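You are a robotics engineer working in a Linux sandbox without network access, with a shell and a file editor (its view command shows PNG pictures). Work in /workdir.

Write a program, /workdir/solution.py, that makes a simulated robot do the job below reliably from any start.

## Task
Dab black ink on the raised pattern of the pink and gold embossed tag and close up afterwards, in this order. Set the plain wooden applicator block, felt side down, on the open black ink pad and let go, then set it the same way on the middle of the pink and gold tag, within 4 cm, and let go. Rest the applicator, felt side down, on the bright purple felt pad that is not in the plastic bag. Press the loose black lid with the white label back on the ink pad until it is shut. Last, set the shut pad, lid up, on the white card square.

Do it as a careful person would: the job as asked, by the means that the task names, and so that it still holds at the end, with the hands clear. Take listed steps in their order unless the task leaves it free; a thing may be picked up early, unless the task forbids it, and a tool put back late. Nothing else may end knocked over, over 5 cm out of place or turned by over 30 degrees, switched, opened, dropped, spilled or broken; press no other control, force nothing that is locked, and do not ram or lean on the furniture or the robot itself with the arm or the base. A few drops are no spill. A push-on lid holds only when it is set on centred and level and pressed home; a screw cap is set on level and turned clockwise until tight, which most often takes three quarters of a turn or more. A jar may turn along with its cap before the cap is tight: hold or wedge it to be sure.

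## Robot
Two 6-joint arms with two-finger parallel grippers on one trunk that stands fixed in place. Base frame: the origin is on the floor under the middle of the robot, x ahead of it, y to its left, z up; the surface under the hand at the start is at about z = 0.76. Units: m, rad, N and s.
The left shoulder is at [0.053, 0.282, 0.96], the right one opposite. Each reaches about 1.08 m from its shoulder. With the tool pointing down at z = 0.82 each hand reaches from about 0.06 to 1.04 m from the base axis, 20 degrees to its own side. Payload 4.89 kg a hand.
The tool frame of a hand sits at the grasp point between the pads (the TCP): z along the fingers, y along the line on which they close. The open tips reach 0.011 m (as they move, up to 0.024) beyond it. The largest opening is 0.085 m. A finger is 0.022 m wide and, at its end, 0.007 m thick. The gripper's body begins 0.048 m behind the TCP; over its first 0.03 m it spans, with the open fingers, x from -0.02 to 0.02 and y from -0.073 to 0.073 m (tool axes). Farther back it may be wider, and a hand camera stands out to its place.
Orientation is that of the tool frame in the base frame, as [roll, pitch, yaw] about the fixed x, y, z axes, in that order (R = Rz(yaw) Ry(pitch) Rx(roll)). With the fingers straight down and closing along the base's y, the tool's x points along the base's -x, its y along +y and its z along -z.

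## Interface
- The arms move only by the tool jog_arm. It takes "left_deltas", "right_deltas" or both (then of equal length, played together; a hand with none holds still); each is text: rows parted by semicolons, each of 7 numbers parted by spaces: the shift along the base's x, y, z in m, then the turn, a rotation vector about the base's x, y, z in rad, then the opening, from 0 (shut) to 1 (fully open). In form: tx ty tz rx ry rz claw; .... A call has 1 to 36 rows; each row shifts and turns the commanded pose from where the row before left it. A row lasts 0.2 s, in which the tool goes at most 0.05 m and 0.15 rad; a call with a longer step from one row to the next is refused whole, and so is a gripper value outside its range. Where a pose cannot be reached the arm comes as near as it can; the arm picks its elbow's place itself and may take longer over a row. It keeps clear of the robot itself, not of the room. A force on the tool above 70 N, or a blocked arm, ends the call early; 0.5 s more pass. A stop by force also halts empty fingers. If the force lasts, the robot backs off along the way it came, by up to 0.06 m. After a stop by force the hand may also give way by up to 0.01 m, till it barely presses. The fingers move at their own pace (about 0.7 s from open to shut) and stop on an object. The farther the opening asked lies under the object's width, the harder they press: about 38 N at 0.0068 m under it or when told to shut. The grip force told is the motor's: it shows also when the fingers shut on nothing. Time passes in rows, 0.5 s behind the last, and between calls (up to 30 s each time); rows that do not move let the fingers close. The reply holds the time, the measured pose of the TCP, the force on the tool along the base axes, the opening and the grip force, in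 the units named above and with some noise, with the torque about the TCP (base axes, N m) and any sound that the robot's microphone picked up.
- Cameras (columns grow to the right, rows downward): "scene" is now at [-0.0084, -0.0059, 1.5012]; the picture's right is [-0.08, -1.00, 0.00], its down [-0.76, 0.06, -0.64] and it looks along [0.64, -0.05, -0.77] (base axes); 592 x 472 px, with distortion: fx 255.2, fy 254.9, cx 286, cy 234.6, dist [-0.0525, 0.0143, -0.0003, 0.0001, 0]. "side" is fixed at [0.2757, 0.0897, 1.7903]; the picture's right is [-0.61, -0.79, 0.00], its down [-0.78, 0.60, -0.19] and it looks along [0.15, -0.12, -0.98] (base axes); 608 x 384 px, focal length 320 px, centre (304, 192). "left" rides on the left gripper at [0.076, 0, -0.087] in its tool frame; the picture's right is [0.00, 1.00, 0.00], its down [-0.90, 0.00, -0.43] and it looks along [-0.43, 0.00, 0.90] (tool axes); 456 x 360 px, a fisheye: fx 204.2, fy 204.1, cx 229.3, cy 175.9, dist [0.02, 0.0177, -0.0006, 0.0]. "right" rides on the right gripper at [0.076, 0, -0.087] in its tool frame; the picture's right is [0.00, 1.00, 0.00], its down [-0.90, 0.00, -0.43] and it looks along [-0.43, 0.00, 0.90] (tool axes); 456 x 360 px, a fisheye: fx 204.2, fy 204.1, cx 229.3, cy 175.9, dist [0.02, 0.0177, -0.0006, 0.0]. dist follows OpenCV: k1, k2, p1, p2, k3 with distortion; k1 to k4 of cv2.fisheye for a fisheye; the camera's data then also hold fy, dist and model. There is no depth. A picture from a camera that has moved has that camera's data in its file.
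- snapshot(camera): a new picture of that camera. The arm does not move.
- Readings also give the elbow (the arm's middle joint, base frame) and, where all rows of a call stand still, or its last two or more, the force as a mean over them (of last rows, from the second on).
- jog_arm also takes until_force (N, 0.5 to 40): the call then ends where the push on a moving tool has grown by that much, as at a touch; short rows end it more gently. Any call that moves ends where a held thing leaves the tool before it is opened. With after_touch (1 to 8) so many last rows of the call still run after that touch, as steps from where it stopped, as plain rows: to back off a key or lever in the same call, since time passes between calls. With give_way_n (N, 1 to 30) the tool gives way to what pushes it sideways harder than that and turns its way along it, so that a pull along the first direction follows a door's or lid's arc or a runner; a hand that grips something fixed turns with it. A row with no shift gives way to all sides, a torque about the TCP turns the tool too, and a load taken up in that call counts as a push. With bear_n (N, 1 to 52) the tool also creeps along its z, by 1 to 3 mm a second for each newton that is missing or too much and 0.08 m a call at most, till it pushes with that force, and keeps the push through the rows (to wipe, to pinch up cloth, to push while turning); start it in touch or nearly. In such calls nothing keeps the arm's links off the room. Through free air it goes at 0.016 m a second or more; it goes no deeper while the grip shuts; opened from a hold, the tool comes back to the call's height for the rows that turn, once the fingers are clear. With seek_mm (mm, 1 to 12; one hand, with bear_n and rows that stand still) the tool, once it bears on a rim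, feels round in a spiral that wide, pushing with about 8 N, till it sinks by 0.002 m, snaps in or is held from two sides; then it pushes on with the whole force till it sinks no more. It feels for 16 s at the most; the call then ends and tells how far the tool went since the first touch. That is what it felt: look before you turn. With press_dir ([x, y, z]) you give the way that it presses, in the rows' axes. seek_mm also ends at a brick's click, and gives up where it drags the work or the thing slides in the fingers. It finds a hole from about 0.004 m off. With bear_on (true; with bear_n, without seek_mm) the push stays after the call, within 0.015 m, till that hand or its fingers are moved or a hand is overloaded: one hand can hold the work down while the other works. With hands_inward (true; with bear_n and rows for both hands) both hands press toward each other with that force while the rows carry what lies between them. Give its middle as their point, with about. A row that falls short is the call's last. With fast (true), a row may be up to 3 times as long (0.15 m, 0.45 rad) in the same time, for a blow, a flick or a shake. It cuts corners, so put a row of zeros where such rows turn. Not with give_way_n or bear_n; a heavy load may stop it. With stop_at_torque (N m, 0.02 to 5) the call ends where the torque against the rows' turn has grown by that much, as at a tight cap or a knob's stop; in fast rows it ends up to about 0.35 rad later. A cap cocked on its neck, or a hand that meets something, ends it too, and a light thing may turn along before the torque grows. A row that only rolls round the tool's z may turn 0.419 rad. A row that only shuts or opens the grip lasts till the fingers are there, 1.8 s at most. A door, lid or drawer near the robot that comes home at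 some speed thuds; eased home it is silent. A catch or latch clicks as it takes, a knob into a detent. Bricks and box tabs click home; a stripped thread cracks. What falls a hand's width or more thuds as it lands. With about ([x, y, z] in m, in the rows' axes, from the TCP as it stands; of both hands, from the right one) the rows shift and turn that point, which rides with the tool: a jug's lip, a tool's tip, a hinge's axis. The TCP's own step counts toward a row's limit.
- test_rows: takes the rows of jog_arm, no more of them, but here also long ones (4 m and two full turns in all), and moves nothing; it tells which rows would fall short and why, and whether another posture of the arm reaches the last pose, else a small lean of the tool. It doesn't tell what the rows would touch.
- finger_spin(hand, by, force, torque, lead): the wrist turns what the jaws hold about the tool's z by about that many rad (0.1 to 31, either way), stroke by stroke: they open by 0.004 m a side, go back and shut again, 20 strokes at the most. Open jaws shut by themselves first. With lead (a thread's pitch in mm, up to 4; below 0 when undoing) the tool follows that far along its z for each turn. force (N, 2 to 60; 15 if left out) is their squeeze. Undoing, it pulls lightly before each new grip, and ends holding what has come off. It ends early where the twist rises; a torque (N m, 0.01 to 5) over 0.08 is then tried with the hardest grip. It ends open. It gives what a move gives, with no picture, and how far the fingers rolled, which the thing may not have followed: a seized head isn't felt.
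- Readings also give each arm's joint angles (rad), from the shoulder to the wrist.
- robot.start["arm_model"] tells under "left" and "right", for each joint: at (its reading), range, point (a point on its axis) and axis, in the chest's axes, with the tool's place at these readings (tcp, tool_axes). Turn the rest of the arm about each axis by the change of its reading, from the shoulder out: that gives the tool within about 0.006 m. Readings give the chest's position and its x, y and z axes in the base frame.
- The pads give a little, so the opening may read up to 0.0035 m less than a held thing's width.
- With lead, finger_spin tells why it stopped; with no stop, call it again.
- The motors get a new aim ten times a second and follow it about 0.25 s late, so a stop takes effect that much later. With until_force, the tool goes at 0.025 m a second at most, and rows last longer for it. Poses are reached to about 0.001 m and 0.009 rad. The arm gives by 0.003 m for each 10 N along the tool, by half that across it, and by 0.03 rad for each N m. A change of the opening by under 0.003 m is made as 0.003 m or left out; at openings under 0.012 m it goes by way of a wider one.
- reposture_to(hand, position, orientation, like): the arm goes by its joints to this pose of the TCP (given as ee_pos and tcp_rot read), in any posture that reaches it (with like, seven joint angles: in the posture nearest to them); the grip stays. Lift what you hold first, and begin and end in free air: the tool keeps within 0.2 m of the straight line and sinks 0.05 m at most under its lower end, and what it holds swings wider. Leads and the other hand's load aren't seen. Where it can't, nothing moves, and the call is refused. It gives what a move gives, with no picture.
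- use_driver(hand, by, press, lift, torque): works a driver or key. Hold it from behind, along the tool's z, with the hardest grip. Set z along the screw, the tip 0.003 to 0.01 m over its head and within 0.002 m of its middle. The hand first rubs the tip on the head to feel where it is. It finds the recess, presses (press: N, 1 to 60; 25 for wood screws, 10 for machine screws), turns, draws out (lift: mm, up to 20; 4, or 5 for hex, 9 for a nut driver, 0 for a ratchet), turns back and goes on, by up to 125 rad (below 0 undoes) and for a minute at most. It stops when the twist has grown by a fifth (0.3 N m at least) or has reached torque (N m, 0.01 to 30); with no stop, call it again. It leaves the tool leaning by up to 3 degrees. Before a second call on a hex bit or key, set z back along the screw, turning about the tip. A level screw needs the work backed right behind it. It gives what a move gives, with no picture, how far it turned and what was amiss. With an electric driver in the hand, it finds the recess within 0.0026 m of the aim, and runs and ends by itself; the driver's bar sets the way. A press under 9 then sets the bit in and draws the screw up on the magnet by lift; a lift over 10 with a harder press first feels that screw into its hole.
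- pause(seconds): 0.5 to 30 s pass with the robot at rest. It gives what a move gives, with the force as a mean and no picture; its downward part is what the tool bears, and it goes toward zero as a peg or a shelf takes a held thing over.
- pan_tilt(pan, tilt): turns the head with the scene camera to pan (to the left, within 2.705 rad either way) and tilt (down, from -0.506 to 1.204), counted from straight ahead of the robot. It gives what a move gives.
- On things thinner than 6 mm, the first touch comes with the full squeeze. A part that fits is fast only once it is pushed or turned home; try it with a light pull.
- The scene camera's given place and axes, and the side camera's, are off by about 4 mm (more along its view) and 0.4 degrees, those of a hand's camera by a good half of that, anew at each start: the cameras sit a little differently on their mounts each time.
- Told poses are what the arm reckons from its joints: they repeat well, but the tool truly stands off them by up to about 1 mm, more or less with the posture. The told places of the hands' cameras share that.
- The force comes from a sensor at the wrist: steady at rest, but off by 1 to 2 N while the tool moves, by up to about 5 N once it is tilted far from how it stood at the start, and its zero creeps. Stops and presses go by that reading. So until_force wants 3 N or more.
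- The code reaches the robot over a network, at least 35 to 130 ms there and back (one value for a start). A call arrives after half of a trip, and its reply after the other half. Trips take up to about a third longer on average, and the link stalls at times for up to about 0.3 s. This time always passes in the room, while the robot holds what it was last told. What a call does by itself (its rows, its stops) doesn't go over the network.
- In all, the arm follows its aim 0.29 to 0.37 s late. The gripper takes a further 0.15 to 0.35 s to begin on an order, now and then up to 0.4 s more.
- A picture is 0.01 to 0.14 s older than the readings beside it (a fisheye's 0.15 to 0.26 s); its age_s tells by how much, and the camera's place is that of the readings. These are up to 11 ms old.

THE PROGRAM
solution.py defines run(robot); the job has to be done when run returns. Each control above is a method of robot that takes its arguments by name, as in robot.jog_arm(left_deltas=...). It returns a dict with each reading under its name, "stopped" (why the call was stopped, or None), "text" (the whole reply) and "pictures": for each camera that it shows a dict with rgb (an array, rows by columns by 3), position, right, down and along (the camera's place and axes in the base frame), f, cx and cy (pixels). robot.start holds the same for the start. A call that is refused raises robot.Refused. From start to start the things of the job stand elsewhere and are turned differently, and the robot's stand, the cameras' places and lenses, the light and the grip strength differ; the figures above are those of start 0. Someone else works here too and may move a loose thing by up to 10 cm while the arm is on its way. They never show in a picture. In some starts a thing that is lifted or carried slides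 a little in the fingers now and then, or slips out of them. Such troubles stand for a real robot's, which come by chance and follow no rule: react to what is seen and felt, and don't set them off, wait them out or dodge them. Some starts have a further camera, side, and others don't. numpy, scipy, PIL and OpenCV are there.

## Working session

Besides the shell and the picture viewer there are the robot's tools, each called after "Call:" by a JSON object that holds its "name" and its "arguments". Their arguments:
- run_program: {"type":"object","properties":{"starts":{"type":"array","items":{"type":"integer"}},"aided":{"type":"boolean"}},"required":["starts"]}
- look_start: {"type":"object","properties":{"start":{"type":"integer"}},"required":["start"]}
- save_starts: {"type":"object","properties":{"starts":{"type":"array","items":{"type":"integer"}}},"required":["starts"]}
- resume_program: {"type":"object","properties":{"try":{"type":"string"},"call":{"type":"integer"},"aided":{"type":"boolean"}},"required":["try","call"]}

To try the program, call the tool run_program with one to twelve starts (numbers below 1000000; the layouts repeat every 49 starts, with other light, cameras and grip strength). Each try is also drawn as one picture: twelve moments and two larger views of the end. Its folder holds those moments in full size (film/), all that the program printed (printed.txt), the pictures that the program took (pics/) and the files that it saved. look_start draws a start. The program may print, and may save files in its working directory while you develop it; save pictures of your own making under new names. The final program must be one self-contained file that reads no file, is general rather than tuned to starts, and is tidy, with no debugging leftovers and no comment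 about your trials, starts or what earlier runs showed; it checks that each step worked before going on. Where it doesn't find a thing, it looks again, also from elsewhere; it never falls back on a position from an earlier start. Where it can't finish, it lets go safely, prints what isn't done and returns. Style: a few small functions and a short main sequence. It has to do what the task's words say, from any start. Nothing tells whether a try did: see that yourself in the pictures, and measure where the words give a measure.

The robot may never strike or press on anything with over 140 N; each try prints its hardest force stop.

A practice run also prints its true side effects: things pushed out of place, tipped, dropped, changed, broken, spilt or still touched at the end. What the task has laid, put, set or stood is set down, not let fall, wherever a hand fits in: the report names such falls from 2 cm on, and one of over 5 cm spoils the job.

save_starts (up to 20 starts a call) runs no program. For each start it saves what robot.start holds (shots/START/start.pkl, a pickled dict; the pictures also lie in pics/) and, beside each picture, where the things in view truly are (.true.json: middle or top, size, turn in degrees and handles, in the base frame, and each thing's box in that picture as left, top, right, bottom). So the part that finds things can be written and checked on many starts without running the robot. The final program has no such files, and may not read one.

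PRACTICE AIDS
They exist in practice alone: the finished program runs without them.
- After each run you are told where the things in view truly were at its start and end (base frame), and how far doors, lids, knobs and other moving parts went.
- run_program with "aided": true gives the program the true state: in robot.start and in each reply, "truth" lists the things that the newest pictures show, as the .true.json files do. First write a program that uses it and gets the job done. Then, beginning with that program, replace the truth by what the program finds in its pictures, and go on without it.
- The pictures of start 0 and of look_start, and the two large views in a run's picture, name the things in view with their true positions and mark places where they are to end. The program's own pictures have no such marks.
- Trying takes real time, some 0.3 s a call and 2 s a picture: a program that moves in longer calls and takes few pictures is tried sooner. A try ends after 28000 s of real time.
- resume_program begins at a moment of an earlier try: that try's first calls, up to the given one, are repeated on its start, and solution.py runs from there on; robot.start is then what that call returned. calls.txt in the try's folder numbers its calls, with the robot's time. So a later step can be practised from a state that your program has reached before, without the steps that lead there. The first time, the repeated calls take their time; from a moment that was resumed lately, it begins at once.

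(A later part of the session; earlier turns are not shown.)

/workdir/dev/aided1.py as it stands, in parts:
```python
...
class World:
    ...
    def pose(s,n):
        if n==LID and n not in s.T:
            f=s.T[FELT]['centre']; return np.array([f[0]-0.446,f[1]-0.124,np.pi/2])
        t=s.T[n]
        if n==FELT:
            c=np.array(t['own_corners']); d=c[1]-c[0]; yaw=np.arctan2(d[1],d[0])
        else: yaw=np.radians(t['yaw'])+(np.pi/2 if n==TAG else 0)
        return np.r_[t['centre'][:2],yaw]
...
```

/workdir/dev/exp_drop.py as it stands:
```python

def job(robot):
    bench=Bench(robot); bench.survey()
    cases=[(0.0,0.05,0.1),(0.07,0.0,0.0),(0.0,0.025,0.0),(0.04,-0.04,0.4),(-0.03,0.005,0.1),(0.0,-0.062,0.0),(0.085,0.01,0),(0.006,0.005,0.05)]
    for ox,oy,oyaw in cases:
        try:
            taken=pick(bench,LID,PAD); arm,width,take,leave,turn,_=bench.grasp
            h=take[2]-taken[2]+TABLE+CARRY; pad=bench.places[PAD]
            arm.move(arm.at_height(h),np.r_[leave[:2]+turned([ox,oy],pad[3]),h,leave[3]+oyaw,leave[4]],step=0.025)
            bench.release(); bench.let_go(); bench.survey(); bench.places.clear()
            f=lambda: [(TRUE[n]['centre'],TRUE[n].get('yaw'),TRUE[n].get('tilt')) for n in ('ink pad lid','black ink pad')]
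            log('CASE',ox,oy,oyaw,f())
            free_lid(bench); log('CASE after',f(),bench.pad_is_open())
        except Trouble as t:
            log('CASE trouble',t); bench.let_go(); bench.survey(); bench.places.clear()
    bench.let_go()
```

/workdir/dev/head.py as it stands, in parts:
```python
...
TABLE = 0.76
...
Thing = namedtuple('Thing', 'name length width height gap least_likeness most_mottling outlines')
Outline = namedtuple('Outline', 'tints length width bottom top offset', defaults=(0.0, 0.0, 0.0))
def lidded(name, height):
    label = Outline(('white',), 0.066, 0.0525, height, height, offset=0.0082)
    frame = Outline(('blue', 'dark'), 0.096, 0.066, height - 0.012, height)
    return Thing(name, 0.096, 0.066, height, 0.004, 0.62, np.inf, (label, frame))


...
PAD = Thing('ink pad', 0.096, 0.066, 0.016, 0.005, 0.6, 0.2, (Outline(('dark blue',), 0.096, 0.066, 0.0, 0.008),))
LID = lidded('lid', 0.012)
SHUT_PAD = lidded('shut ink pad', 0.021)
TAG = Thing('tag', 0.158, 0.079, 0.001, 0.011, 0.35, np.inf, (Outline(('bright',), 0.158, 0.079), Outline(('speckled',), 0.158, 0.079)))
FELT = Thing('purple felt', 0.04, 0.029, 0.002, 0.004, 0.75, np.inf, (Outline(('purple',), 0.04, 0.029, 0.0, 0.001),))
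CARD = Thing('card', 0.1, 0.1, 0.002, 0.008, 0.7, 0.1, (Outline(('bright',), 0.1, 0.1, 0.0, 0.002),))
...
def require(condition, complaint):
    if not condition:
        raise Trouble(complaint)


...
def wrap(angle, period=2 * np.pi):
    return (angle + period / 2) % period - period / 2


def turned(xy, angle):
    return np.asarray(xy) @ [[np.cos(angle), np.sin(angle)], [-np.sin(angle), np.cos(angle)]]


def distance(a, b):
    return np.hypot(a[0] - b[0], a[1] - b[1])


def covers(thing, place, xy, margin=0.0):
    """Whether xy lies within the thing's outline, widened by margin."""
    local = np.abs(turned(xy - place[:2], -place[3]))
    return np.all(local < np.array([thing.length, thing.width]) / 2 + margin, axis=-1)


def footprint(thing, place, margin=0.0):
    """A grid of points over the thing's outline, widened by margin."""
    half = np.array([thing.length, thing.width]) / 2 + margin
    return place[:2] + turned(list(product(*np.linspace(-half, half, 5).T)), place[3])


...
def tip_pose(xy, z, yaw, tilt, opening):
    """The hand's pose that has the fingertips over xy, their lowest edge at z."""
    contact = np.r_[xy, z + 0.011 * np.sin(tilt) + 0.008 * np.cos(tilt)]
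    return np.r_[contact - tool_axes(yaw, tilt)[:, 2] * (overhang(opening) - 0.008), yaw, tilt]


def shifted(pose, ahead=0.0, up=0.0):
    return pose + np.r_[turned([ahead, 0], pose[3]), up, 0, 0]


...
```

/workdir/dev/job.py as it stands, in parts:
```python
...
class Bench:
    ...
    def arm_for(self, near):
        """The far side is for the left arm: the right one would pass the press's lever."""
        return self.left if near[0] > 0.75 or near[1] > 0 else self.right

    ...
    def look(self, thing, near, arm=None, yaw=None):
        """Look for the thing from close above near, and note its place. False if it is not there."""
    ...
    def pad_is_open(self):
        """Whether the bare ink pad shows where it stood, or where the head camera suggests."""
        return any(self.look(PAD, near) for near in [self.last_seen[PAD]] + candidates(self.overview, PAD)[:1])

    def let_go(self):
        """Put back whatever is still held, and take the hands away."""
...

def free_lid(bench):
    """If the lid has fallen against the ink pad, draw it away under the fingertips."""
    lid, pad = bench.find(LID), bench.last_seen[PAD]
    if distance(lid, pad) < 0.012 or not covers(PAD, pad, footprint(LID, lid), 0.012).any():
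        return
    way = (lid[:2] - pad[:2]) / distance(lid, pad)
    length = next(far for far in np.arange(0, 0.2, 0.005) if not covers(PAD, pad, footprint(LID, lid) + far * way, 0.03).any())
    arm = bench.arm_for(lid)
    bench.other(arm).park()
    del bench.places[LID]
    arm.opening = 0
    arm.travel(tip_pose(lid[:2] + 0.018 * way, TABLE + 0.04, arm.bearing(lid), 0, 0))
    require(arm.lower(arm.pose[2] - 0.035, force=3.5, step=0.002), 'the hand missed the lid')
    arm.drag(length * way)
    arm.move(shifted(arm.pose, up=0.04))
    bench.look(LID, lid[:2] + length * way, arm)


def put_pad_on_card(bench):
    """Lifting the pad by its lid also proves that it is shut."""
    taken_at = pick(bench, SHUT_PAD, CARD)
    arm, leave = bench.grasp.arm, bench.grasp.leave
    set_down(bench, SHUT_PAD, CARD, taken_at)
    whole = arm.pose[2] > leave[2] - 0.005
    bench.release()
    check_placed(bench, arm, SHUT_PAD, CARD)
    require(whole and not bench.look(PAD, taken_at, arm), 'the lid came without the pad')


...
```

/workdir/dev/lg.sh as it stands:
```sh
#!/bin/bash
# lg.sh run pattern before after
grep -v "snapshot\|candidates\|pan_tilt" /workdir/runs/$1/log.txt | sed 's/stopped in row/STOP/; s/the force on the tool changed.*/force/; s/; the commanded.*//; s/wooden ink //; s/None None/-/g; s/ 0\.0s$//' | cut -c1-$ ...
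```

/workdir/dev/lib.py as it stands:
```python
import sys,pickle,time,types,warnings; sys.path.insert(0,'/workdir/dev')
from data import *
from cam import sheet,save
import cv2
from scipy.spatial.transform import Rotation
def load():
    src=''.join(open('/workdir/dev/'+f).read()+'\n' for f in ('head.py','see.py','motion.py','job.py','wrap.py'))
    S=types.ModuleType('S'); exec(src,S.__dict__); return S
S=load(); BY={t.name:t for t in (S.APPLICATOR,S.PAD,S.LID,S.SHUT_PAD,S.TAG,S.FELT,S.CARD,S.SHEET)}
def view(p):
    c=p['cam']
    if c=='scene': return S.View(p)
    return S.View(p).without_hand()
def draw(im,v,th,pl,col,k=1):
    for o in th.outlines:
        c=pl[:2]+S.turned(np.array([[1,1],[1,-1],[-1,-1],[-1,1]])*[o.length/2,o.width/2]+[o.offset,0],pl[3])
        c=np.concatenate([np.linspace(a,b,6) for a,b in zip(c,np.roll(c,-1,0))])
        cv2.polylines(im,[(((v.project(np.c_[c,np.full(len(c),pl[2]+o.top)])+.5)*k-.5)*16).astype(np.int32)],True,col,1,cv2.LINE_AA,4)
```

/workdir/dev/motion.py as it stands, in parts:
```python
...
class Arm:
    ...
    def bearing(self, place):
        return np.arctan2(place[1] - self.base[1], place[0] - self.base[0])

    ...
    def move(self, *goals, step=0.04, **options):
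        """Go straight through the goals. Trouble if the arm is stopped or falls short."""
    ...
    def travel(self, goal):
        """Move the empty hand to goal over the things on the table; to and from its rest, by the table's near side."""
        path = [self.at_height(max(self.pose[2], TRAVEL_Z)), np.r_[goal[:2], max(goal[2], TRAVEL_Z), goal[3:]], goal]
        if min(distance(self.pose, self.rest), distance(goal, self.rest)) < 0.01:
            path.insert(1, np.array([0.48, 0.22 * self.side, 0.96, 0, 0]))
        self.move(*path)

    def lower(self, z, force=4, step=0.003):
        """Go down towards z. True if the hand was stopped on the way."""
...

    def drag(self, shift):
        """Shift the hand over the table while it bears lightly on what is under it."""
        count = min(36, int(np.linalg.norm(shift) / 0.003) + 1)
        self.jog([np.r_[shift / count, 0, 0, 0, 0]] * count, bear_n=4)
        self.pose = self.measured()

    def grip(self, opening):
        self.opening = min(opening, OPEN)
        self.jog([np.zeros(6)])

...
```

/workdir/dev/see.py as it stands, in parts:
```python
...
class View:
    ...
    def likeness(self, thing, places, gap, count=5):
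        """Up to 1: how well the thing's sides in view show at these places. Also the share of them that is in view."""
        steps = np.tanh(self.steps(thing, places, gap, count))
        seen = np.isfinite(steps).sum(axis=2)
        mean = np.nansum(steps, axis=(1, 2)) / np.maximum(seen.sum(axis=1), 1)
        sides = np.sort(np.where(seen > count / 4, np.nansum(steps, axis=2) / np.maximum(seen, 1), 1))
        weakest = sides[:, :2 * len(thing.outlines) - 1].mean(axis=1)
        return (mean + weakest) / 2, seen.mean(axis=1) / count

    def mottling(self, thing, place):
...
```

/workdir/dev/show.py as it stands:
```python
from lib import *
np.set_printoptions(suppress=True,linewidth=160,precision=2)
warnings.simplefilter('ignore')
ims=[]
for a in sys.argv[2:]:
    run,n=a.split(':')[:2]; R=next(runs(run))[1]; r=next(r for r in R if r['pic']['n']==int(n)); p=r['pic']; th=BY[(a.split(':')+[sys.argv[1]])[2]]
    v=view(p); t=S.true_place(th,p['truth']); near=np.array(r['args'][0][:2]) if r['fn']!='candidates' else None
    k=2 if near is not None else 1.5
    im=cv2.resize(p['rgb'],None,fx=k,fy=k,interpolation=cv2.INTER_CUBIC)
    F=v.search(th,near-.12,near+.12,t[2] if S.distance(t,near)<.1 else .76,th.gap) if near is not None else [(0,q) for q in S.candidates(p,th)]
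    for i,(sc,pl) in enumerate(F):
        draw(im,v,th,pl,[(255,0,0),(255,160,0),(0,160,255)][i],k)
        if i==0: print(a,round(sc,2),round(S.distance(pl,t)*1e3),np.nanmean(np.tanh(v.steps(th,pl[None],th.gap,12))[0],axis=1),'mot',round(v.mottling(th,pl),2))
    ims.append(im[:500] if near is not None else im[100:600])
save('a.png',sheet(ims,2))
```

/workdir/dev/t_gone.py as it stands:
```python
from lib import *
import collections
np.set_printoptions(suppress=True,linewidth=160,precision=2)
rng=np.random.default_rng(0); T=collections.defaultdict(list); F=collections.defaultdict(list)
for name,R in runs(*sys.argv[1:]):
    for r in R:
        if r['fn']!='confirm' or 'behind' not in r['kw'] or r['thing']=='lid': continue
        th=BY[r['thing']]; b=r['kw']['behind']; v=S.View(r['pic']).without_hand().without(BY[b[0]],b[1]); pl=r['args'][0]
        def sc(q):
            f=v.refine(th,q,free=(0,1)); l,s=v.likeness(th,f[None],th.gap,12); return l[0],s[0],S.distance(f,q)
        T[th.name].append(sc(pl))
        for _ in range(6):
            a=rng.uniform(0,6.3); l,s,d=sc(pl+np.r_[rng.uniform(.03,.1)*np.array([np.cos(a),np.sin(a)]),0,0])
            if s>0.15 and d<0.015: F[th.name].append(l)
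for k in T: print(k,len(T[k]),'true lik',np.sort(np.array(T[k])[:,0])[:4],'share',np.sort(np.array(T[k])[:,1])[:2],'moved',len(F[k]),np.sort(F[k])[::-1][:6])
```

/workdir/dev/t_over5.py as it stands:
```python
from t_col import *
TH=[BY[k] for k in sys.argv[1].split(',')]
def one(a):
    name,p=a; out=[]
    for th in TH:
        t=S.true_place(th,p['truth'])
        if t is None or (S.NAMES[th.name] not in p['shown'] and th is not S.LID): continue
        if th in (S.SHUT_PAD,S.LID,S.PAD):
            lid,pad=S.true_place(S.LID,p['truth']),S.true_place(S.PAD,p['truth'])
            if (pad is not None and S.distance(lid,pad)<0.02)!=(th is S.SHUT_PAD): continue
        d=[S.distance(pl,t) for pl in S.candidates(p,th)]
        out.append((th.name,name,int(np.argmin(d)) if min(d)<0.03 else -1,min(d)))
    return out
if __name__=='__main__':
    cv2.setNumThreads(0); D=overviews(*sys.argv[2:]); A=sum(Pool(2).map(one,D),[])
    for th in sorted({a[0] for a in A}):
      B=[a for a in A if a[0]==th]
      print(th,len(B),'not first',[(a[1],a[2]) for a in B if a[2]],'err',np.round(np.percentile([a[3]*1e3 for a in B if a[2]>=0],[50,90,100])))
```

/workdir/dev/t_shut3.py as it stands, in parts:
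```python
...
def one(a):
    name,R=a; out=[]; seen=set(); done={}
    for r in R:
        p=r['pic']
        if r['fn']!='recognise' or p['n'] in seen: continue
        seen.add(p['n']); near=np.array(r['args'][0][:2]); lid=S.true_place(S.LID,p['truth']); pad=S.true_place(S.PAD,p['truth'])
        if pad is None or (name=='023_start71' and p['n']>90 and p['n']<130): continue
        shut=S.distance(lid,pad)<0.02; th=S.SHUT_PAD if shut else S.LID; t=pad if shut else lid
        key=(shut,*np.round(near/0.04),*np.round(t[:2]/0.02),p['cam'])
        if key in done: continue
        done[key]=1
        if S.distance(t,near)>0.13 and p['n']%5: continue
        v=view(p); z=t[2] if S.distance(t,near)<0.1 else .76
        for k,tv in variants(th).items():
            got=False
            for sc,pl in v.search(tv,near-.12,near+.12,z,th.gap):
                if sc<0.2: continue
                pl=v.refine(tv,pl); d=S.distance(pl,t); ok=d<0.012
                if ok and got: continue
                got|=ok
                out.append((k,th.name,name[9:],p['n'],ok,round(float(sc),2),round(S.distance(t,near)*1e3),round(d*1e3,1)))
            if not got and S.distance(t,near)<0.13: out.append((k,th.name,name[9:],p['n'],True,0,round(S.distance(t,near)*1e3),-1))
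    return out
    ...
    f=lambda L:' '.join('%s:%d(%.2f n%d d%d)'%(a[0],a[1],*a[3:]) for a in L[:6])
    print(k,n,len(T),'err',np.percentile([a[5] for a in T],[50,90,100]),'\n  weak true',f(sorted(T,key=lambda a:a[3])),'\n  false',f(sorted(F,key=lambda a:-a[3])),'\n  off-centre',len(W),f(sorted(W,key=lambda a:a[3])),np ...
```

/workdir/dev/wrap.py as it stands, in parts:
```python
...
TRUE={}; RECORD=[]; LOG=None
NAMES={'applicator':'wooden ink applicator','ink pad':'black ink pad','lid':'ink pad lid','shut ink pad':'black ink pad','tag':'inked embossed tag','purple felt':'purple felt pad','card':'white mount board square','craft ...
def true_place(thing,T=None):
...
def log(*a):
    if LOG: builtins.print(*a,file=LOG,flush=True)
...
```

View /workdir/dev/a.png

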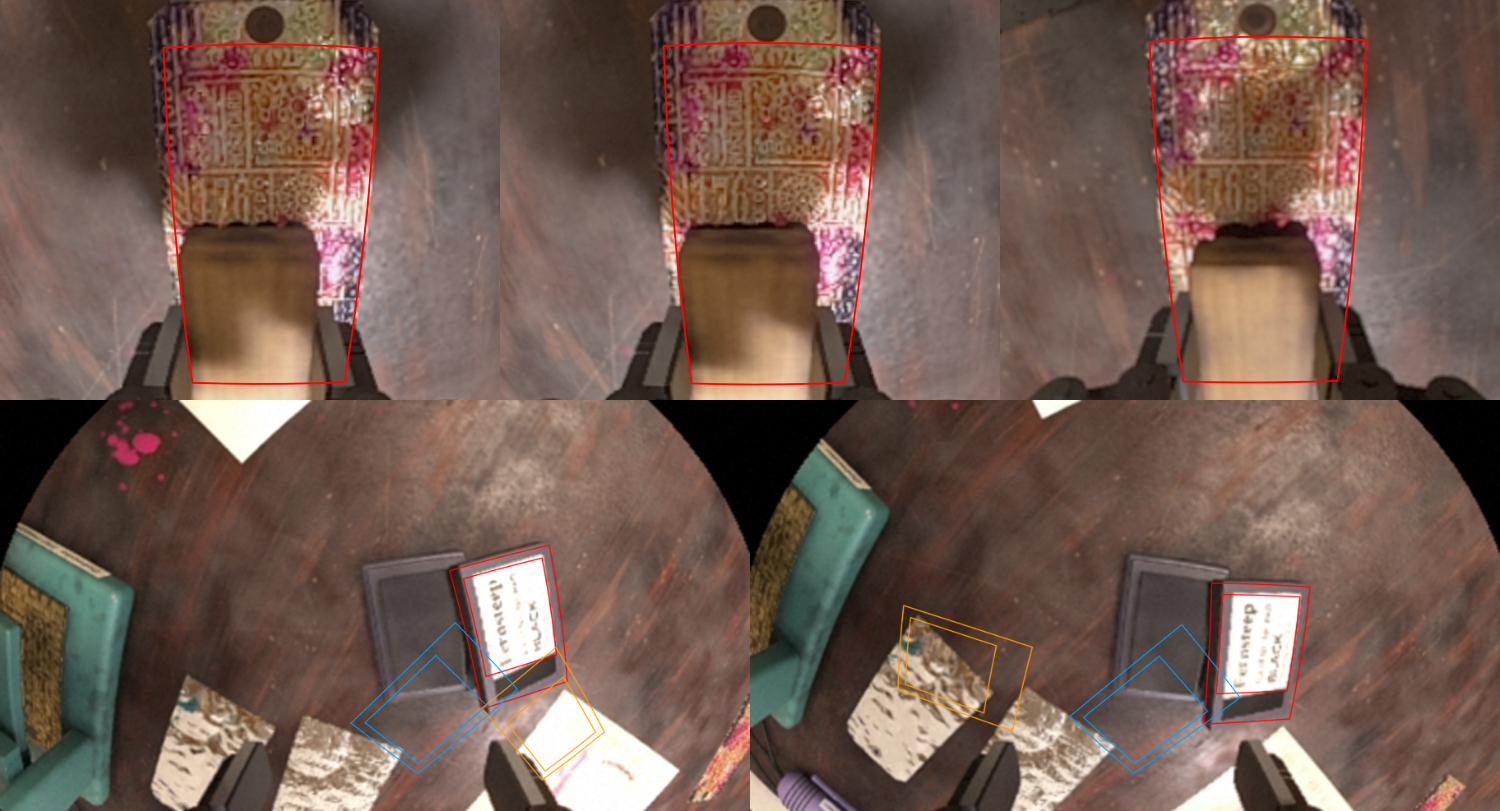

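```bash
cd /workdir/dev; python3 - <<'E'
s=open('see.py').read()
s=s.replace("""        sides = np.sort(np.where(seen > count / 4, np.nansum(steps, axis=2) / np.maximum(seen, 1), 1))
        weakest = sides[:, :2 * len(thing.outlines) - 1].mean(axis=1)
        return (mean + weakest) / 2, seen.mean(axis=1) / count
""","""        sides = np.where(seen > count / 4, np.nansum(steps, axis=2) / np.maximum(seen, 1), 1)
        return (mean + sides[:, :4].min(axis=1)) / 2, seen.mean(axis=1) / count
""")
s=s.replace('''"""Up to 1: how well the thing's sides in view show at these places. Also the share of them that is in view."""''','''"""Up to 1: how well the thing's sides show at these places, above all the weakest of its first outline.

        Also returns the share of the sides that is in view.
        """''')
open('see.py','w').write(s)
h=open('head.py').read()
h=h.replace("(Outline(('bright',), 0.158, 0.079), Outline(('speckled',), 0.158, 0.079))","(Outline(('speckled',), 0.158, 0.079), Outline(('bright',), 0.158, 0.079))")
open('head.py','w').write(h)
E
sed -i "s/ims.append(im\[:500\] if near is not None else im\[100:600\])/ims.append(cv2.resize(im[:500] if near is not None else im[100:600],(900,500)))/" show.py
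sed -i "s/,np.percentile(\[a\[3\] for a in W\],\[25,50,75\]))/)/; s/p\['n'\]%5: continue/p['n']%4: continue/" t_shut3.py
time python3 t_shut3.py 021 023 024 025_start153 026 2>&1 | grep -v off-centre | tail -20; python3 t_rec2.py "tag" 021 023 025 2>&1 | tail -5
```

```text
now lid 49 err [2.7  4.54 5.8 ] 
  weak true 153:142(0.00 n19 d-1) 148:42(0.00 n45 d-1) 71:126(0.38 n35 d1) 164:60(0.55 n54 d2) 71:113(0.61 n35 d0) 71:94(0.63 n9 d5) 
  false 98:63(0.81 n3 d15) 173:89(0.81 n16 d16) 69:67(0.79 n0 d13) 61:66(0.75 n0 d16) 153:142(0.72 n19 d12) 185:65(0.42 n102 d191) 
now shut ink pad 39 err [2.8  4.22 5.4 ] 
  weak true 61:93(0.00 n1 d-1) 88:70(0.00 n0 d-1) 88:85(0.00 n1 d-1) 71:161(0.00 n8 d-1) 98:94(0.00 n0 d-1) 177:157(0.79 n1 d1) 
  false 88:70(0.87 n0 d16) 69:79(0.84 n2 d14) 164:177(0.82 n120 d13) 69:94(0.81 n1 d14) 98:94(0.81 n0 d16) 71:161(0.79 n8 d14) 
tag 25 0.35 inf 
  weak true 151:25(0.00 m0.00 n12 d-1) 100:66(0.38 m0.43 n64 d2) 154:32(0.38 m0.28 n6 d1) 128:25(0.39 m0.30 n0 d2) 88:25(0.40 m0.19 n0 d3) 
  mottled true 100:34(0.45 m0.50 n11 d4) 87:31(0.47 m0.47 n0 d0) 
  false plain 151:25(0.54 m0.25 n12 d18) 153:50(0.44 m0.36 n1 d41) 61:46(0.40 m0.44 n0 d33) 66:37(0.39 m0.46 n0 d39) 90:50(0.39 m0.40 n1 d36) 
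  false strong 
real	2m59.641s
user	5m24.055s
sys	0m12.819s
```

```bash
cd /workdir/dev; time python3 t_over5.py "lid,tag" 021 023 024 025 2>&1 | tail -4; python3 t_gone.py 023 024 025
```

```text
lid 76 not first [] err [ 7. 11. 16.]
tag 76 not first [] err [ 8. 14. 18.]
ink pad 34 true lik [0.24 0.26 0.68 0.79] share [0.33 0.33] moved 82 [0.34 0.33 0.32 0.3  0.24 0.23]
tag 19 true lik [0.22 0.41 0.51 0.51] share [0.46 0.46] moved 20 [0.43 0.42 0.1  0.1  0.1  0.1 ]
purple felt 17 true lik [0.91 0.91 0.91 0.91] share [0.54 0.54] moved 55 [0.15 0.14 0.14 0.13 0.13 0.12]
card 13 true lik [0.92 0.93 0.94 0.95] share [0.35 0.38] moved 20 [0.46 0.28 0.27 0.19 0.17 0.17]
real	1m35.435s
user	2m48.864s
sys	0m10.653s
```

```bash
cd /workdir/dev; python3 - <<'E'
s=open('see.py').read()
s=s.replace("""        sides = np.where(seen > count / 4, np.nansum(steps, axis=2) / np.maximum(seen, 1), 1)
        return (mean + sides[:, :4].min(axis=1)) / 2, seen.mean(axis=1) / count
""","""        sides = np.sort(np.where(seen > count / 4, np.nansum(steps, axis=2) / np.maximum(seen, 1), 1))
        weakest = sides[:, :2 * len(thing.outlines) - 1].mean(axis=1)
        return (mean + weakest) / 2, seen.mean(axis=1) / count
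""")
s=s.replace('''"""Up to 1: how well the thing's sides show at these places, above all the weakest of its first outline.

        Also returns the share of the sides that is in view.
        """''','''"""Up to 1: how well the thing's sides in view show at these places. Also the share of them that is in view."""''')
open('see.py','w').write(s)
h=open('head.py').read()
h=h.replace("(Outline(('speckled',), 0.158, 0.079), Outline(('bright',), 0.158, 0.079))","(Outline(('bright',), 0.158, 0.079), Outline(('speckled',), 0.158, 0.079))")
h=h.replace("""SHUT_PAD = lidded('shut ink pad', 0.021)
""","""SHUT_PAD = lidded('shut ink pad', 0.021)
FALLEN_LID = Thing('fallen lid', 0.112, 0.066, 0.02, 0.004, 0.55, np.inf, (Outline(('white',), 0.066, 0.0525, 0.02, 0.02),))
""")
open('head.py','w').write(h)
j=open('job.py').read()
a=j.index("def free_lid"); b=j.index("def put_pad_on_card")
j=j[:a]+'''def free_lid(bench):
    """If the lid has fallen against the ink pad, draw it away under the fingertips."""
    pad = bench.last_seen[PAD]
    arm = bench.arm_for(pad)
    if not bench.look(FALLEN_LID, pad[:2] + turned([0.04, 0], arm.bearing(pad)), arm):
        return
    lid = bench.places.pop(FALLEN_LID)
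    if distance(lid, pad) < 0.012 or not covers(PAD, pad, footprint(FALLEN_LID, lid), 0.012).any():
        return
    way = (lid[:2] - pad[:2]) / distance(lid, pad)
    shift = next(far * way for far in np.arange(0, 0.2, 0.005)
                 if not covers(PAD, pad, footprint(FALLEN_LID, lid) + far * way, 0.025).any())
    arm.opening = 0
    arm.travel(tip_pose(lid[:2] + 0.015 * way, TABLE + 0.04, arm.pose[3], 0, 0))
    require(arm.lower(arm.pose[2] - 0.035, force=3.5, step=0.002), 'the hand missed the lid')
    arm.drag(shift)
    bench.look(LID, lid[:2] + shift, arm)


'''+j[b:]
open('job.py','w').write(j)
w=open('wrap.py').read()
w=w.replace("'lid':'ink pad lid',","'lid':'ink pad lid','fallen lid':'ink pad lid',")
open('wrap.py','w').write(w)
l=open('lib.py').read().replace("S.SHEET)}","S.SHEET,S.FALLEN_LID)}"); open('lib.py','w').write(l)
e=open('exp_drop.py').read().replace("log('CASE trouble',t); bench.let_go()","log('CASE trouble',t)\n            if 'seen' in str(t): break\n            bench.let_go()")
open('exp_drop.py','w').write(e)
E
cat head.py see.py motion.py job.py wrap.py exp_drop.py > ../solution.py; python3 -m py_compile ../solution.py
```

```text
(no output)
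```

Call:
{"name": "run_program", "arguments": {"starts": [148], "aided": true}}

```text
start 148: the program ran to its end; ended at 218 s after 84 calls; force stops 0; side effects: none; picture: runs/027_start148/film.png
truly, at the start (base frame, m): wooden ink applicator middle [0.937, 0.068, 0.773], turned 156.0 degrees; black ink pad middle [0.572, -0.227, 0.768], turned -23.0 degrees; inked embossed tag middle [0.352, 0.228, 0.761], turned -79.0 degrees; purple felt pad middle [0.866, 0.124, 0.761], its own corners [[0.841, 0.131, 0.761], [0.866, 0.103, 0.761], [0.886, 0.113, 0.761], [0.868, 0.147, 0.761]], 100% lying open; white mount board square middle [0.318, -0.231, 0.761], turned -133.0 degrees; press lever middle [0.818, -0.385, 0.997], turned to -0.0 degrees (shut 0.0, open 80.0); upper die middle [0.762, -0.385, 0.848], slid to -0.0 (shut 0.0, open 0.038); embossing press middle [0.77, -0.385, 0.837], turned -90.0 degrees; smooth foil tag middle [0.78, -0.211, 0.761], turned -94.0 degrees; stained craft sheet middle [0.698, 0.125, 0.76], its own corners [[0.552, 0.226, 0.76], [0.566, 0.006, 0.76], [0.844, 0.024, 0.76], [0.83, 0.244, 0.76]], 100% lying open; fluted lid middle [0.621, 0.339, 0.78], turned -120.0 degrees; embossed silver tag middle [0.755, -0.099, 0.761], turned -82.0 degrees; speckled grey felt pad middle [0.776, 0.245, 0.762], its own corners [[0.753, 0.261, 0.761], [0.754, 0.232, 0.762], [0.798, 0.23, 0.762], [0.798, 0.258, 0.761]], 100% lying open; black felt pad middle [0.794, 0.208, 0.762], its own corners [[0.775, 0.223, 0.762], [0.775, 0.195, 0.762], [0.811, 0.192, 0.762], [0.817, 0.222, 0.762]], 100% lying open; green felt pad middle [0.744, 0.335, 0.77], its own corners [[0.723, 0.345, 0.766], [0.739, 0.313, 0.771],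 [0.764, 0.323, 0.774], [0.751, 0.357, 0.77]], 100% lying open; tan felt pad middle [0.74, 0.337, 0.767], its own corners [[0.722, 0.353, 0.763], [0.734, 0.316, 0.768], [0.757, 0.323, 0.771], [0.749, 0.359, 0.766]], 100% lying open
truly, at the end (base frame, m): wooden ink applicator middle [0.937, 0.068, 0.773], turned 156.0 degrees; black ink pad middle [0.572, -0.227, 0.768], turned -23.0 degrees; inked embossed tag middle [0.352, 0.228, 0.761], turned -79.0 degrees; purple felt pad middle [0.866, 0.124, 0.761], its own corners [[0.841, 0.131, 0.761], [0.866, 0.103, 0.761], [0.886, 0.113, 0.761], [0.868, 0.147, 0.761]], 100% lying open; white mount board square middle [0.318, -0.231, 0.761], turned -133.0 degrees; ink pad lid middle [0.548, -0.28, 0.775], turned 166.0 degrees; fluted lid middle [0.621, 0.339, 0.78], turned -120.0 degrees; embossing powder jar middle [0.621, 0.339, 0.771], turned -120.0 degrees; foil tape roll middle [0.706, 0.397, 0.768], turned -90.0 degrees; upper die middle [0.762, -0.385, 0.848], slid to -0.0 (shut 0.0, open 0.038)
truly, parts that move: press lever turns from 0 (shut) to 80 (open) degrees: -0 at the start, -0 to -0 on the way, -0 at the end; upper die slides from 0 (shut) to 38 (open) mm: -0 at the start, -0 to -0 on the way, -0 at the end; heat tool switch slides from 0 (shut) to 10 (open) mm: 0 at the start, 0 to 0 on the way, 0 at the end
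```

```bash
cd /workdir/runs; grep "CASE" 027_start148/log.txt | cut -c1-200
```

```text
CASE 0.0 0.05 0.1 [([0.55, -0.276, 0.775], 165.0, 15), ([0.572, -0.227, 0.768], -23.0, 0)]
CASE after [([0.548, -0.28, 0.775], 166.0, 15), ([0.572, -0.227, 0.768], -23.0, 0)] True
CASE trouble the lid is not to be seen
```

```bash
cd /workdir/dev; W=260 M=1 ./lg.sh 027_start148 "CASE" 0 14; grep -n "^2[5-9] r\|^3[0-2] r" ../runs/027_start148/log.txt | cut -c1-330; sed -n 20,34p ../runs/027_start148/calls.txt | cut -c1-150
```

```text
CASE 0.0 0.05 0.1 [([0.55, -0.276, 0.775], 165.0, 15), ([0.572, -0.227, 0.768], -23.0, 0)]
22 r 16  t 50.3 [0.6244, -0.2053, 0.8795] [20.7  0.1] [-0.4, 0.0, -0.4] 0.0851
   recognise fallen lid [0.5394, -0.2752, 0.76, 2.8824] true [0.55, -0.276, 0.76, 2.88] err 10.6 mm 0.2 deg 0.5s
24 r 5  t 52.5 [0.5585, -0.2693, 0.8801] [16.9 -0. ] [0.3, 0.4, -0.3] 0.0851
   recognise fallen lid [0.5404, -0.2757, 0.76, 2.8599] true [0.55, -0.276, 0.76, 2.88] err 9.6 mm -1.1 deg 0.5s
26 r 4  t 55.5 [0.5325, -0.2884, 0.8242] [16.9 -0.1] [0.1, 0.1, 0.4] 0.0
27 r 18 3.5 t 58.8 [0.5331, -0.2885, 0.8024] [16.9 -0. ] [0.0, -0.2, 2.0] 0.0 STOP 14 (right hand): force
28 r 16  t 62.7 [0.5106, -0.3269, 0.79] [16.9 -0. ] [-0.1, 0.7, -0.4] 0.0
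   MOVED ink pad lid [0.55, -0.276, 0.775] 165.0 -> [0.548, -0.28, 0.775] 166.0 15 None
29 r 5  t 64.4 [0.5371, -0.3097, 0.8794] [12.8  0. ] [-0.9, -0.7, -0.2] 0.0851
   recognise lid None true [0.548, -0.28, 0.76, 2.897]  1.9s
31 r 5  t 68.4 [0.5875, -0.2197, 0.8795] [20.4 -0.2] [0.0, -0.7, -0.1] 0.0851
   recognise ink pad [0.5696, -0.2282, 0.76, 2.7645] true [0.572, -0.227, 0.76, -0.401] err 2.7 mm 1.4 deg 0.2s
CASE after [([0.548, -0.28, 0.775], 166.0, 15), ([0.572, -0.227, 0.768], -23.0, 0)] True
33 r 15  t 73.9 [0.3597, -0.5193, 0.9992] [-0.2  0.1] [-0.5, 0.2, 0.1] 0.0851
41:26 r 4  t 55.5 [0.5325, -0.2884, 0.8242] [16.9 -0.1] [0.1, 0.1, 0.4] 0.0
42:27 r 18 3.5 t 58.8 [0.5331, -0.2885, 0.8024] [16.9 -0. ] [0.0, -0.2, 2.0] 0.0 stopped in row 14 (right hand): the force on the tool changed by as much as was asked; the commanded pose now lies on the row's li
43:28 r 16  t 62.7 [0.5106, -0.3269, 0.79] [16.9 -0. ] [-0.1, 0.7, -0.4] 0.0
45:29 r 5  t 64.4 [0.5371, -0.3097, 0.8794] [12.8  0. ] [-0.9, -0.7, -0.2] 0.0851
49:31 r 5  t 68.4 [0.5875, -0.2197, 0.8795] [20.4 -0.2] [0.0, -0.7, -0.1] 0.0851
20 45.8 s pan_tilt
21 45.8 s snapshot
22 50.3 s jog_arm
23 50.3 s snapshot
24 52.5 s jog_arm
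25 52.5 s snapshot
26 55.5 s jog_arm
27 58.8 s jog_arm
28 62.7 s jog_arm
29 64.4 s jog_arm
30 64.5 s snapshot
31 68.4 s jog_arm
32 68.4 s snapshot
33 73.9 s jog_arm
34 80.0 s jog_arm
```

```bash
cd /workdir; cat > solution.py <<'E'
import numpy as np
def run(robot):
    def show(o,tag):
        s=robot.snapshot(camera='right'); T={t['name']:t for t in s['truth']}
        print(tag,o['right_ee_pos'],o['right_wrist_force'],[(T[n]['centre'],T[n].get('yaw'),T[n].get('tilt')) for n in ('ink pad lid','black ink pad') if n in T])
    d=np.array([-0.0225,-0.0385])/16
    o=robot.jog_arm(right_deltas=';'.join(['0 0 0 0 0 0 0']*5),bear_n=7); show(o,'pre')
    for k in range(3):
        o=robot.jog_arm(right_deltas=';'.join(['%.4f %.4f 0 0 0 0 0'%tuple(d/2)]*11),bear_n=7); show(o,k)
    o=robot.jog_arm(right_deltas='0 0 0.04 0 0 0 1;0 0 0.04 0 0 0 1'); show(o,'up')
E
```

```text
(no output)
```

Call:
{"name": "resume_program", "arguments": {"try": "027_start148", "call": 27, "aided": true}}

```text
start 148: the program ran to its end; ended at 71 s after 10 calls; force stops 0; side effects: none; picture: runs/028_start148/film.png
truly, at the start (base frame, m): wooden ink applicator middle [0.937, 0.068, 0.773], turned 156.0 degrees; black ink pad middle [0.572, -0.227, 0.768], turned -23.0 degrees; inked embossed tag middle [0.352, 0.228, 0.761], turned -79.0 degrees; purple felt pad middle [0.866, 0.124, 0.761], its own corners [[0.841, 0.131, 0.761], [0.866, 0.103, 0.761], [0.886, 0.113, 0.761], [0.868, 0.147, 0.761]], 100% lying open; white mount board square middle [0.318, -0.231, 0.761], turned -133.0 degrees; press lever middle [0.818, -0.385, 0.997], turned to -0.0 degrees (shut 0.0, open 80.0); upper die middle [0.762, -0.385, 0.848], slid to -0.0 (shut 0.0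, open 0.038); embossing press middle [0.77, -0.385, 0.837], turned -90.0 degrees; smooth foil tag middle [0.78, -0.211, 0.761], turned -94.0 degrees; stained craft sheet middle [0.698, 0.125, 0.76], its own corners [[0.552, 0.226, 0.76], [0.566, 0.006, 0.76], [0.844, 0.024, 0.76], [0.83, 0.244, 0.76]], 100% lying open; fluted lid middle [0.621, 0.339, 0.78], turned -120.0 degrees; embossed silver tag middle [0.755, -0.099, 0.761], turned -82.0 degrees; speckled grey felt pad middle [0.776, 0.245, 0.762], its own corners [[0.753, 0.261, 0.761], [0.754, 0.232, 0.762], [0.798, 0.23, 0.762], [0.798, 0.258, 0.761]], 100% lying open; black felt pad middle [0.794, 0.208, 0.762], its own corners [[0.775, 0.223, 0.762], [0.775, 0.195, 0.762], [0.811, 0.192, 0.762], [0.817, 0.222, 0.762]], 100% lying open; green felt pad middle [0.744, 0.335, 0.77], its own corners [[0.723, 0.345, 0.766], [0.739, 0.313, 0.771], [0.764, 0.323, 0.774], [0.751, 0.357, 0.77]], 100% lying open; tan felt pad middle [0.74, 0.337, 0.767], its own corners [[0.722, 0.353, 0.763], [0.734, 0.316, 0.768], [0.757, 0.323, 0.771], [0.749, 0.359, 0.766]], 100% lying open
truly, at the end (base frame, m): wooden ink applicator middle [0.937, 0.068, 0.773], turned 156.0 degrees; black ink pad middle [0.572, -0.227, 0.768], turned -23.0 degrees; inked embossed tag middle [0.352, 0.228, 0.761], turned -79.0 degrees; purple felt pad middle [0.866, 0.124, 0.761], its own corners [[0.841, 0.131, 0.761], [0.866, 0.103, 0.761], [0.886, 0.113, 0.761], [0.868, 0.147, 0.761]], 100% lying open; white mount board square middle [0.318, -0.231, 0.761], turned -133.0 degrees; ink pad lid middle [0.553, -0.273, 0.775], turned 157.0 degrees; upper die middle [0.762, -0.385, 0.848], slid to -0.0 (shut 0.0, open 0.038); embossing press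 middle [0.77, -0.385, 0.837], turned -90.0 degrees; smooth foil tag middle [0.78, -0.211, 0.761], turned -94.0 degrees; press lever middle [0.818, -0.385, 0.997], turned to -0.0 degrees (shut 0.0, open 80.0); embossed silver tag middle [0.755, -0.099, 0.761], turned -82.0 degrees; fluted lid middle [0.621, 0.339, 0.78], turned -120.0 degrees; embossing powder jar middle [0.621, 0.339, 0.771], turned -120.0 degrees; foil tape roll middle [0.706, 0.397, 0.768], turned -90.0 degrees
truly, parts that move: press lever turns from 0 (shut) to 80 (open) degrees: -0 at the start, -0 to -0 on the way, -0 at the end; upper die slides from 0 (shut) to 38 (open) mm: -0 at the start, -0 to -0 on the way, -0 at the end; heat tool switch slides from 0 (shut) to 10 (open) mm: 0 at the start, 0 to 0 on the way, 0 at the end
pre [0.5333, -0.2883, 0.8017] [-0.9, -0.9, 5.8] [([0.551, -0.276, 0.775], 165.0, 15), ([0.572, -0.227, 0.768], -23.0, 0)]
0 [0.5259, -0.3005, 0.7987] [1.0, 1.6, 4.7] [([0.55, -0.276, 0.775], 165.0, 15), ([0.572, -0.227, 0.768], -23.0, 0)]
1 [0.5189, -0.3149, 0.7952] [0.8, -1.6, 4.9] [([0.546, -0.289, 0.788], 165.0, 48), ([0.572, -0.227, 0.768], -23.0, 0)]
2 [0.5114, -0.3267, 0.7838] [1.9, 3.8, 6.9] [([0.553, -0.273, 0.775], 157.0, 15), ([0.572, -0.227, 0.768], -23.0, 0)]
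up [0.5098, -0.3281, 0.8613] [-0.4, -0.2, -0.5] [([0.553, -0.273, 0.775], 157.0, 15), ([0.572, -0.227, 0.768], -23.0, 0)]
```

```bash
cd /workdir/dev; python3 - <<'E'
j=open('job.py').read()
a=j.index("def free_lid"); b=j.index("def put_pad_on_card")
j=j[:a]+'''def free_lid(bench):
    """If the lid has fallen against the ink pad, sweep it off with the fingertips, just above the pad's top."""
    pad = bench.last_seen[PAD]
    arm = bench.arm_for(pad)
    if not bench.look(FALLEN_LID, pad[:2] + turned([0.04, 0], arm.bearing(pad)), arm):
        return
    lid = bench.places.pop(FALLEN_LID)
    if distance(lid, pad) < 0.012 or not covers(PAD, pad, footprint(FALLEN_LID, lid), 0.012).any():
        return
    way = (lid[:2] - pad[:2]) / distance(lid, pad)
    line = lid[:2] + np.outer(np.arange(-0.1, 0.1, 0.002), way)
    start = line[covers(FALLEN_LID, lid, line, 0.018)][0]
    end = line[covers(PAD, pad, line, 0.012)][-1]
    yaw = arm.bearing(pad) + wrap(np.arctan2(way[1], way[0]) + np.pi / 2 - arm.bearing(pad), np.pi)
    start, end = (tip_pose(xy, TABLE + PAD.height + 0.002, yaw, 0, 0) for xy in (start, end))
    arm.opening = 0
    arm.travel(shifted(start, up=0.025))
    require(not arm.lower(start[2]), 'the hand met something beside the lid')
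    arm.move(end, step=0.005, until_force=8)


'''+j[b:]
open('job.py','w').write(j)
m=open('motion.py').read()
a=m.index("    def drag("); b=m.index("    def grip(")
open('motion.py','w').write(m[:a]+m[b:])
e=open('exp_drop.py').read().replace("free_lid(bench); log('CASE after',f(),bench.pad_is_open())","free_lid(bench); o=bench.pad_is_open(); log('CASE after',f(),o)")
open('exp_drop.py','w').write(e)
E
cat head.py see.py motion.py job.py wrap.py exp_drop.py > ../solution.py; python3 -m py_compile ../solution.py
```

```text
(no output)
```

Call:
{"name": "run_program", "arguments": {"starts": [148], "aided": true}}

```text
start 148: the program ran to its end; ended at 247 s after 109 calls; force stops 0; side effects: none; picture: runs/029_start148/film.png
truly, at the start (base frame, m): wooden ink applicator middle [0.937, 0.068, 0.773], turned 156.0 degrees; black ink pad middle [0.572, -0.227, 0.768], turned -23.0 degrees; inked embossed tag middle [0.352, 0.228, 0.761], turned -79.0 degrees; purple felt pad middle [0.866, 0.124, 0.761], its own corners [[0.841, 0.131, 0.761], [0.866, 0.103, 0.761], [0.886, 0.113, 0.761], [0.868, 0.147, 0.761]], 100% lying open; white mount board square middle [0.318, -0.231, 0.761], turned -133.0 degrees; press lever middle [0.818, -0.385, 0.997], turned to -0.0 degrees (shut 0.0, open 80.0); upper die middle [0.762, -0.385, 0.848], slid to -0.0 (shut 0.0, open 0.038); embossing press middle [0.77, -0.385, 0.837], turned -90.0 degrees; smooth foil tag middle [0.78, -0.211, 0.761], turned -94.0 degrees; stained craft sheet middle [0.698, 0.125, 0.76], its own corners [[0.552, 0.226, 0.76], [0.566, 0.006, 0.76], [0.844, 0.024, 0.76], [0.83, 0.244, 0.76]], 100% lying open; fluted lid middle [0.621, 0.339, 0.78], turned -120.0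 degrees; embossed silver tag middle [0.755, -0.099, 0.761], turned -82.0 degrees; speckled grey felt pad middle [0.776, 0.245, 0.762], its own corners [[0.753, 0.261, 0.761], [0.754, 0.232, 0.762], [0.798, 0.23, 0.762], [0.798, 0.258, 0.761]], 100% lying open; black felt pad middle [0.794, 0.208, 0.762], its own corners [[0.775, 0.223, 0.762], [0.775, 0.195, 0.762], [0.811, 0.192, 0.762], [0.817, 0.222, 0.762]], 100% lying open; green felt pad middle [0.744, 0.335, 0.77], its own corners [[0.723, 0.345, 0.766], [0.739, 0.313, 0.771], [0.764, 0.323, 0.774], [0.751, 0.357, 0.77]], 100% lying open; tan felt pad middle [0.74, 0.337, 0.767], its own corners [[0.722, 0.353, 0.763], [0.734, 0.316, 0.768], [0.757, 0.323, 0.771], [0.749, 0.359, 0.766]], 100% lying open
truly, at the end (base frame, m): wooden ink applicator middle [0.937, 0.068, 0.773], turned 156.0 degrees; black ink pad middle [0.571, -0.23, 0.768], turned -22.0 degrees; inked embossed tag middle [0.352, 0.228, 0.761], turned -79.0 degrees; purple felt pad middle [0.866, 0.124, 0.761], its own corners [[0.841, 0.131, 0.761], [0.866, 0.103, 0.761], [0.886, 0.113, 0.761], [0.868, 0.147, 0.761]], 100% lying open; white mount board square middle [0.318, -0.231, 0.761], turned -133.0 degrees; fluted lid middle [0.621, 0.339, 0.78], turned -120.0 degrees; embossing powder jar middle [0.621, 0.339, 0.771], turned -120.0 degrees; ink pad lid middle [0.506, -0.198, 0.775], turned 157.0 degrees; foil tape roll middle [0.706, 0.397, 0.768], turned -90.0 degrees
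truly, parts that move: press lever turns from 0 (shut) to 80 (open) degrees: -0 at the start, -0 to -0 on the way, -0 at the end; upper die slides from 0 (shut) to 38 (open) mm: -0 at the start, -0 to -0 on the way, -0 at the end; heat tool switch slides from 0 (shut) to 10 (open) mm: 0 at the start, 0 to 0 on the way, 0 at the end
```

```bash
cd /workdir/runs; grep "CASE" 029_start148/log.txt | cut -c1-200
```

```text
CASE 0.0 0.05 0.1 [([0.551, -0.277, 0.775], 164.0, 15), ([0.572, -0.227, 0.768], -23.0, 0)]
CASE after [([0.543, -0.298, 0.766], 161.0, 0), ([0.572, -0.227, 0.768], -23.0, 0)] True
CASE 0.07 0.0 0.0 [([0.506, -0.198, 0.775], 157.0, 10), ([0.571, -0.23, 0.768], -22.0, 0)]
CASE after [([0.506, -0.198, 0.775], 157.0, 10), ([0.571, -0.23, 0.768], -22.0, 0)] False
CASE trouble the ink pad is not to be seen
```

```bash
cd /workdir/dev; W=200 M=3 ./lg.sh 029_start148 "CASE 0" 0 12 | head -32
```

```text
CASE 0.0 0.05 0.1 [([0.551, -0.277, 0.775], 164.0, 15), ([0.572, -0.227, 0.768], -23.0, 0)]
22 r 16  t 50.6 [0.6249, -0.2058, 0.8798] [20.8  0.1] [-0.5, 0.5, -0.5] 0.0851
   recognise fallen lid [0.5396, -0.2759, 0.76, 2.8501] true [0.551, -0.277, 0.76, 2.862] err 11.4 mm -0.7 deg 0.6s
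24 r 5  t 53.0 [0.5584, -0.2698, 0.8801] [16.8  0.3] [-0.1, 0.6, 0.0] 0.0851
   recognise fallen lid [0.5405, -0.2762, 0.76, 2.8296] true [0.551, -0.277, 0.76, 2.862] err 10.6 mm -1.9 deg 0.6s
26 r 9  t 57.1 [0.5667, -0.2309, 0.8274] [-30.1  -0.1] [0.2, -0.1, 0.4] 0.0
27 r 9 4 t 59.6 [0.5663, -0.2308, 0.8027] [-30.1  -0. ] [-0.3, -0.1, 0.1] 0.0
28 r 8 8 t 61.9 [0.5464, -0.2655, 0.8025] [-30.1  -0. ] [0.0, 0.4, -0.5] 0.0
   MOVED ink pad lid [0.551, -0.277, 0.775] 164.0 -> [0.543, -0.298, 0.766] 161.0 0 None
29 r 10  t 65.2 [0.5876, -0.2201, 0.88] [20.6 -0. ] [-0.6, -0.1, -0.2] 0.0851
   recognise ink pad [0.5695, -0.2279, 0.76, 2.7383] true [0.572, -0.227, 0.76, -0.401] err 2.6 mm -0.1 deg 0.3s
CASE after [([0.543, -0.298, 0.766], 161.0, 0), ([0.572, -0.227, 0.768], -23.0, 0)] True
31 r 15  t 71.2 [0.36, -0.5195, 0.9996] [-0.1  0.1] [-0.2, 0.3, -0.5] 0.0851
--
CASE 0.07 0.0 0.0 [([0.506, -0.198, 0.775], 157.0, 10), ([0.571, -0.23, 0.768], -22.0, 0)]
52 r 16  t 120.6 [0.6251, -0.2052, 0.8795] [20.5  0.1] [-0.9, 0.0, -0.2] 0.0851
   recognise fallen lid None true [0.506, -0.198, 0.76, 2.74]  0.6s
54 r 3  t 123.0 [0.5881, -0.2193, 0.8801] [20.4  0.2] [0.0, -0.1, -0.3] 0.0851
   recognise ink pad None true [0.571, -0.23, 0.76, -0.384]  0.3s
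56 r 15  t 127.1 [0.3595, -0.5195, 0.9999] [ 0.2 -0.1] [-0.1, 0.5, -0.1] 0.0851
57 l 23  t 132.4 [0.9522, 0.2477, 0.8803] [-10.8   6.5] [-0.2, 0.4, -0.3] 0.0851
   recognise ink pad None true [0.571, -0.23, 0.76, -0.384]  0.3s
CASE after [([0.506, -0.198, 0.775], 157.0, 10), ([0.571, -0.23, 0.768], -22.0, 0)] False
59 l 23  t 139.7 [0.3591, 0.5199, 1.0001] [-0.   0.1] [0.0, -0.5, 0.0] 0.0851
60 r 15  t 143.4 [0.5314, -0.1857, 0.8799] [26.4  0.1] [-0.3, -0.2, 0.1] 0.0851
   recognise lid [0.5045, -0.1958, 0.76, 2.8008] true [0.506, -0.198, 0.76, 2.74] err 2.6 mm 3.5 deg 2.0s
62 r 15  t 149.6 [0.3597, -0.5195, 1.0002] [-0.1  0.1] [-0.1, 0.0, -0.3] 0.0851
```

```bash
cd /workdir/dev; python3 - <<'E'
j=open('job.py').read()
j=j.replace("""    if not bench.look(FALLEN_LID, pad[:2] + turned([0.04, 0], arm.bearing(pad)), arm):
""","""    if not any(bench.look(FALLEN_LID, pad[:2] + turned([far, 0], arm.bearing(pad)), arm) for far in (0, 0.08)):
""")
open('job.py','w').write(j)
e=open('exp_drop.py').read().replace("(0.0,0.05,0.1),","")
open('exp_drop.py','w').write(e)
E
cat head.py see.py motion.py job.py wrap.py exp_drop.py > ../solution.py; python3 -m py_compile ../solution.py
```

```text
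(no output)
```

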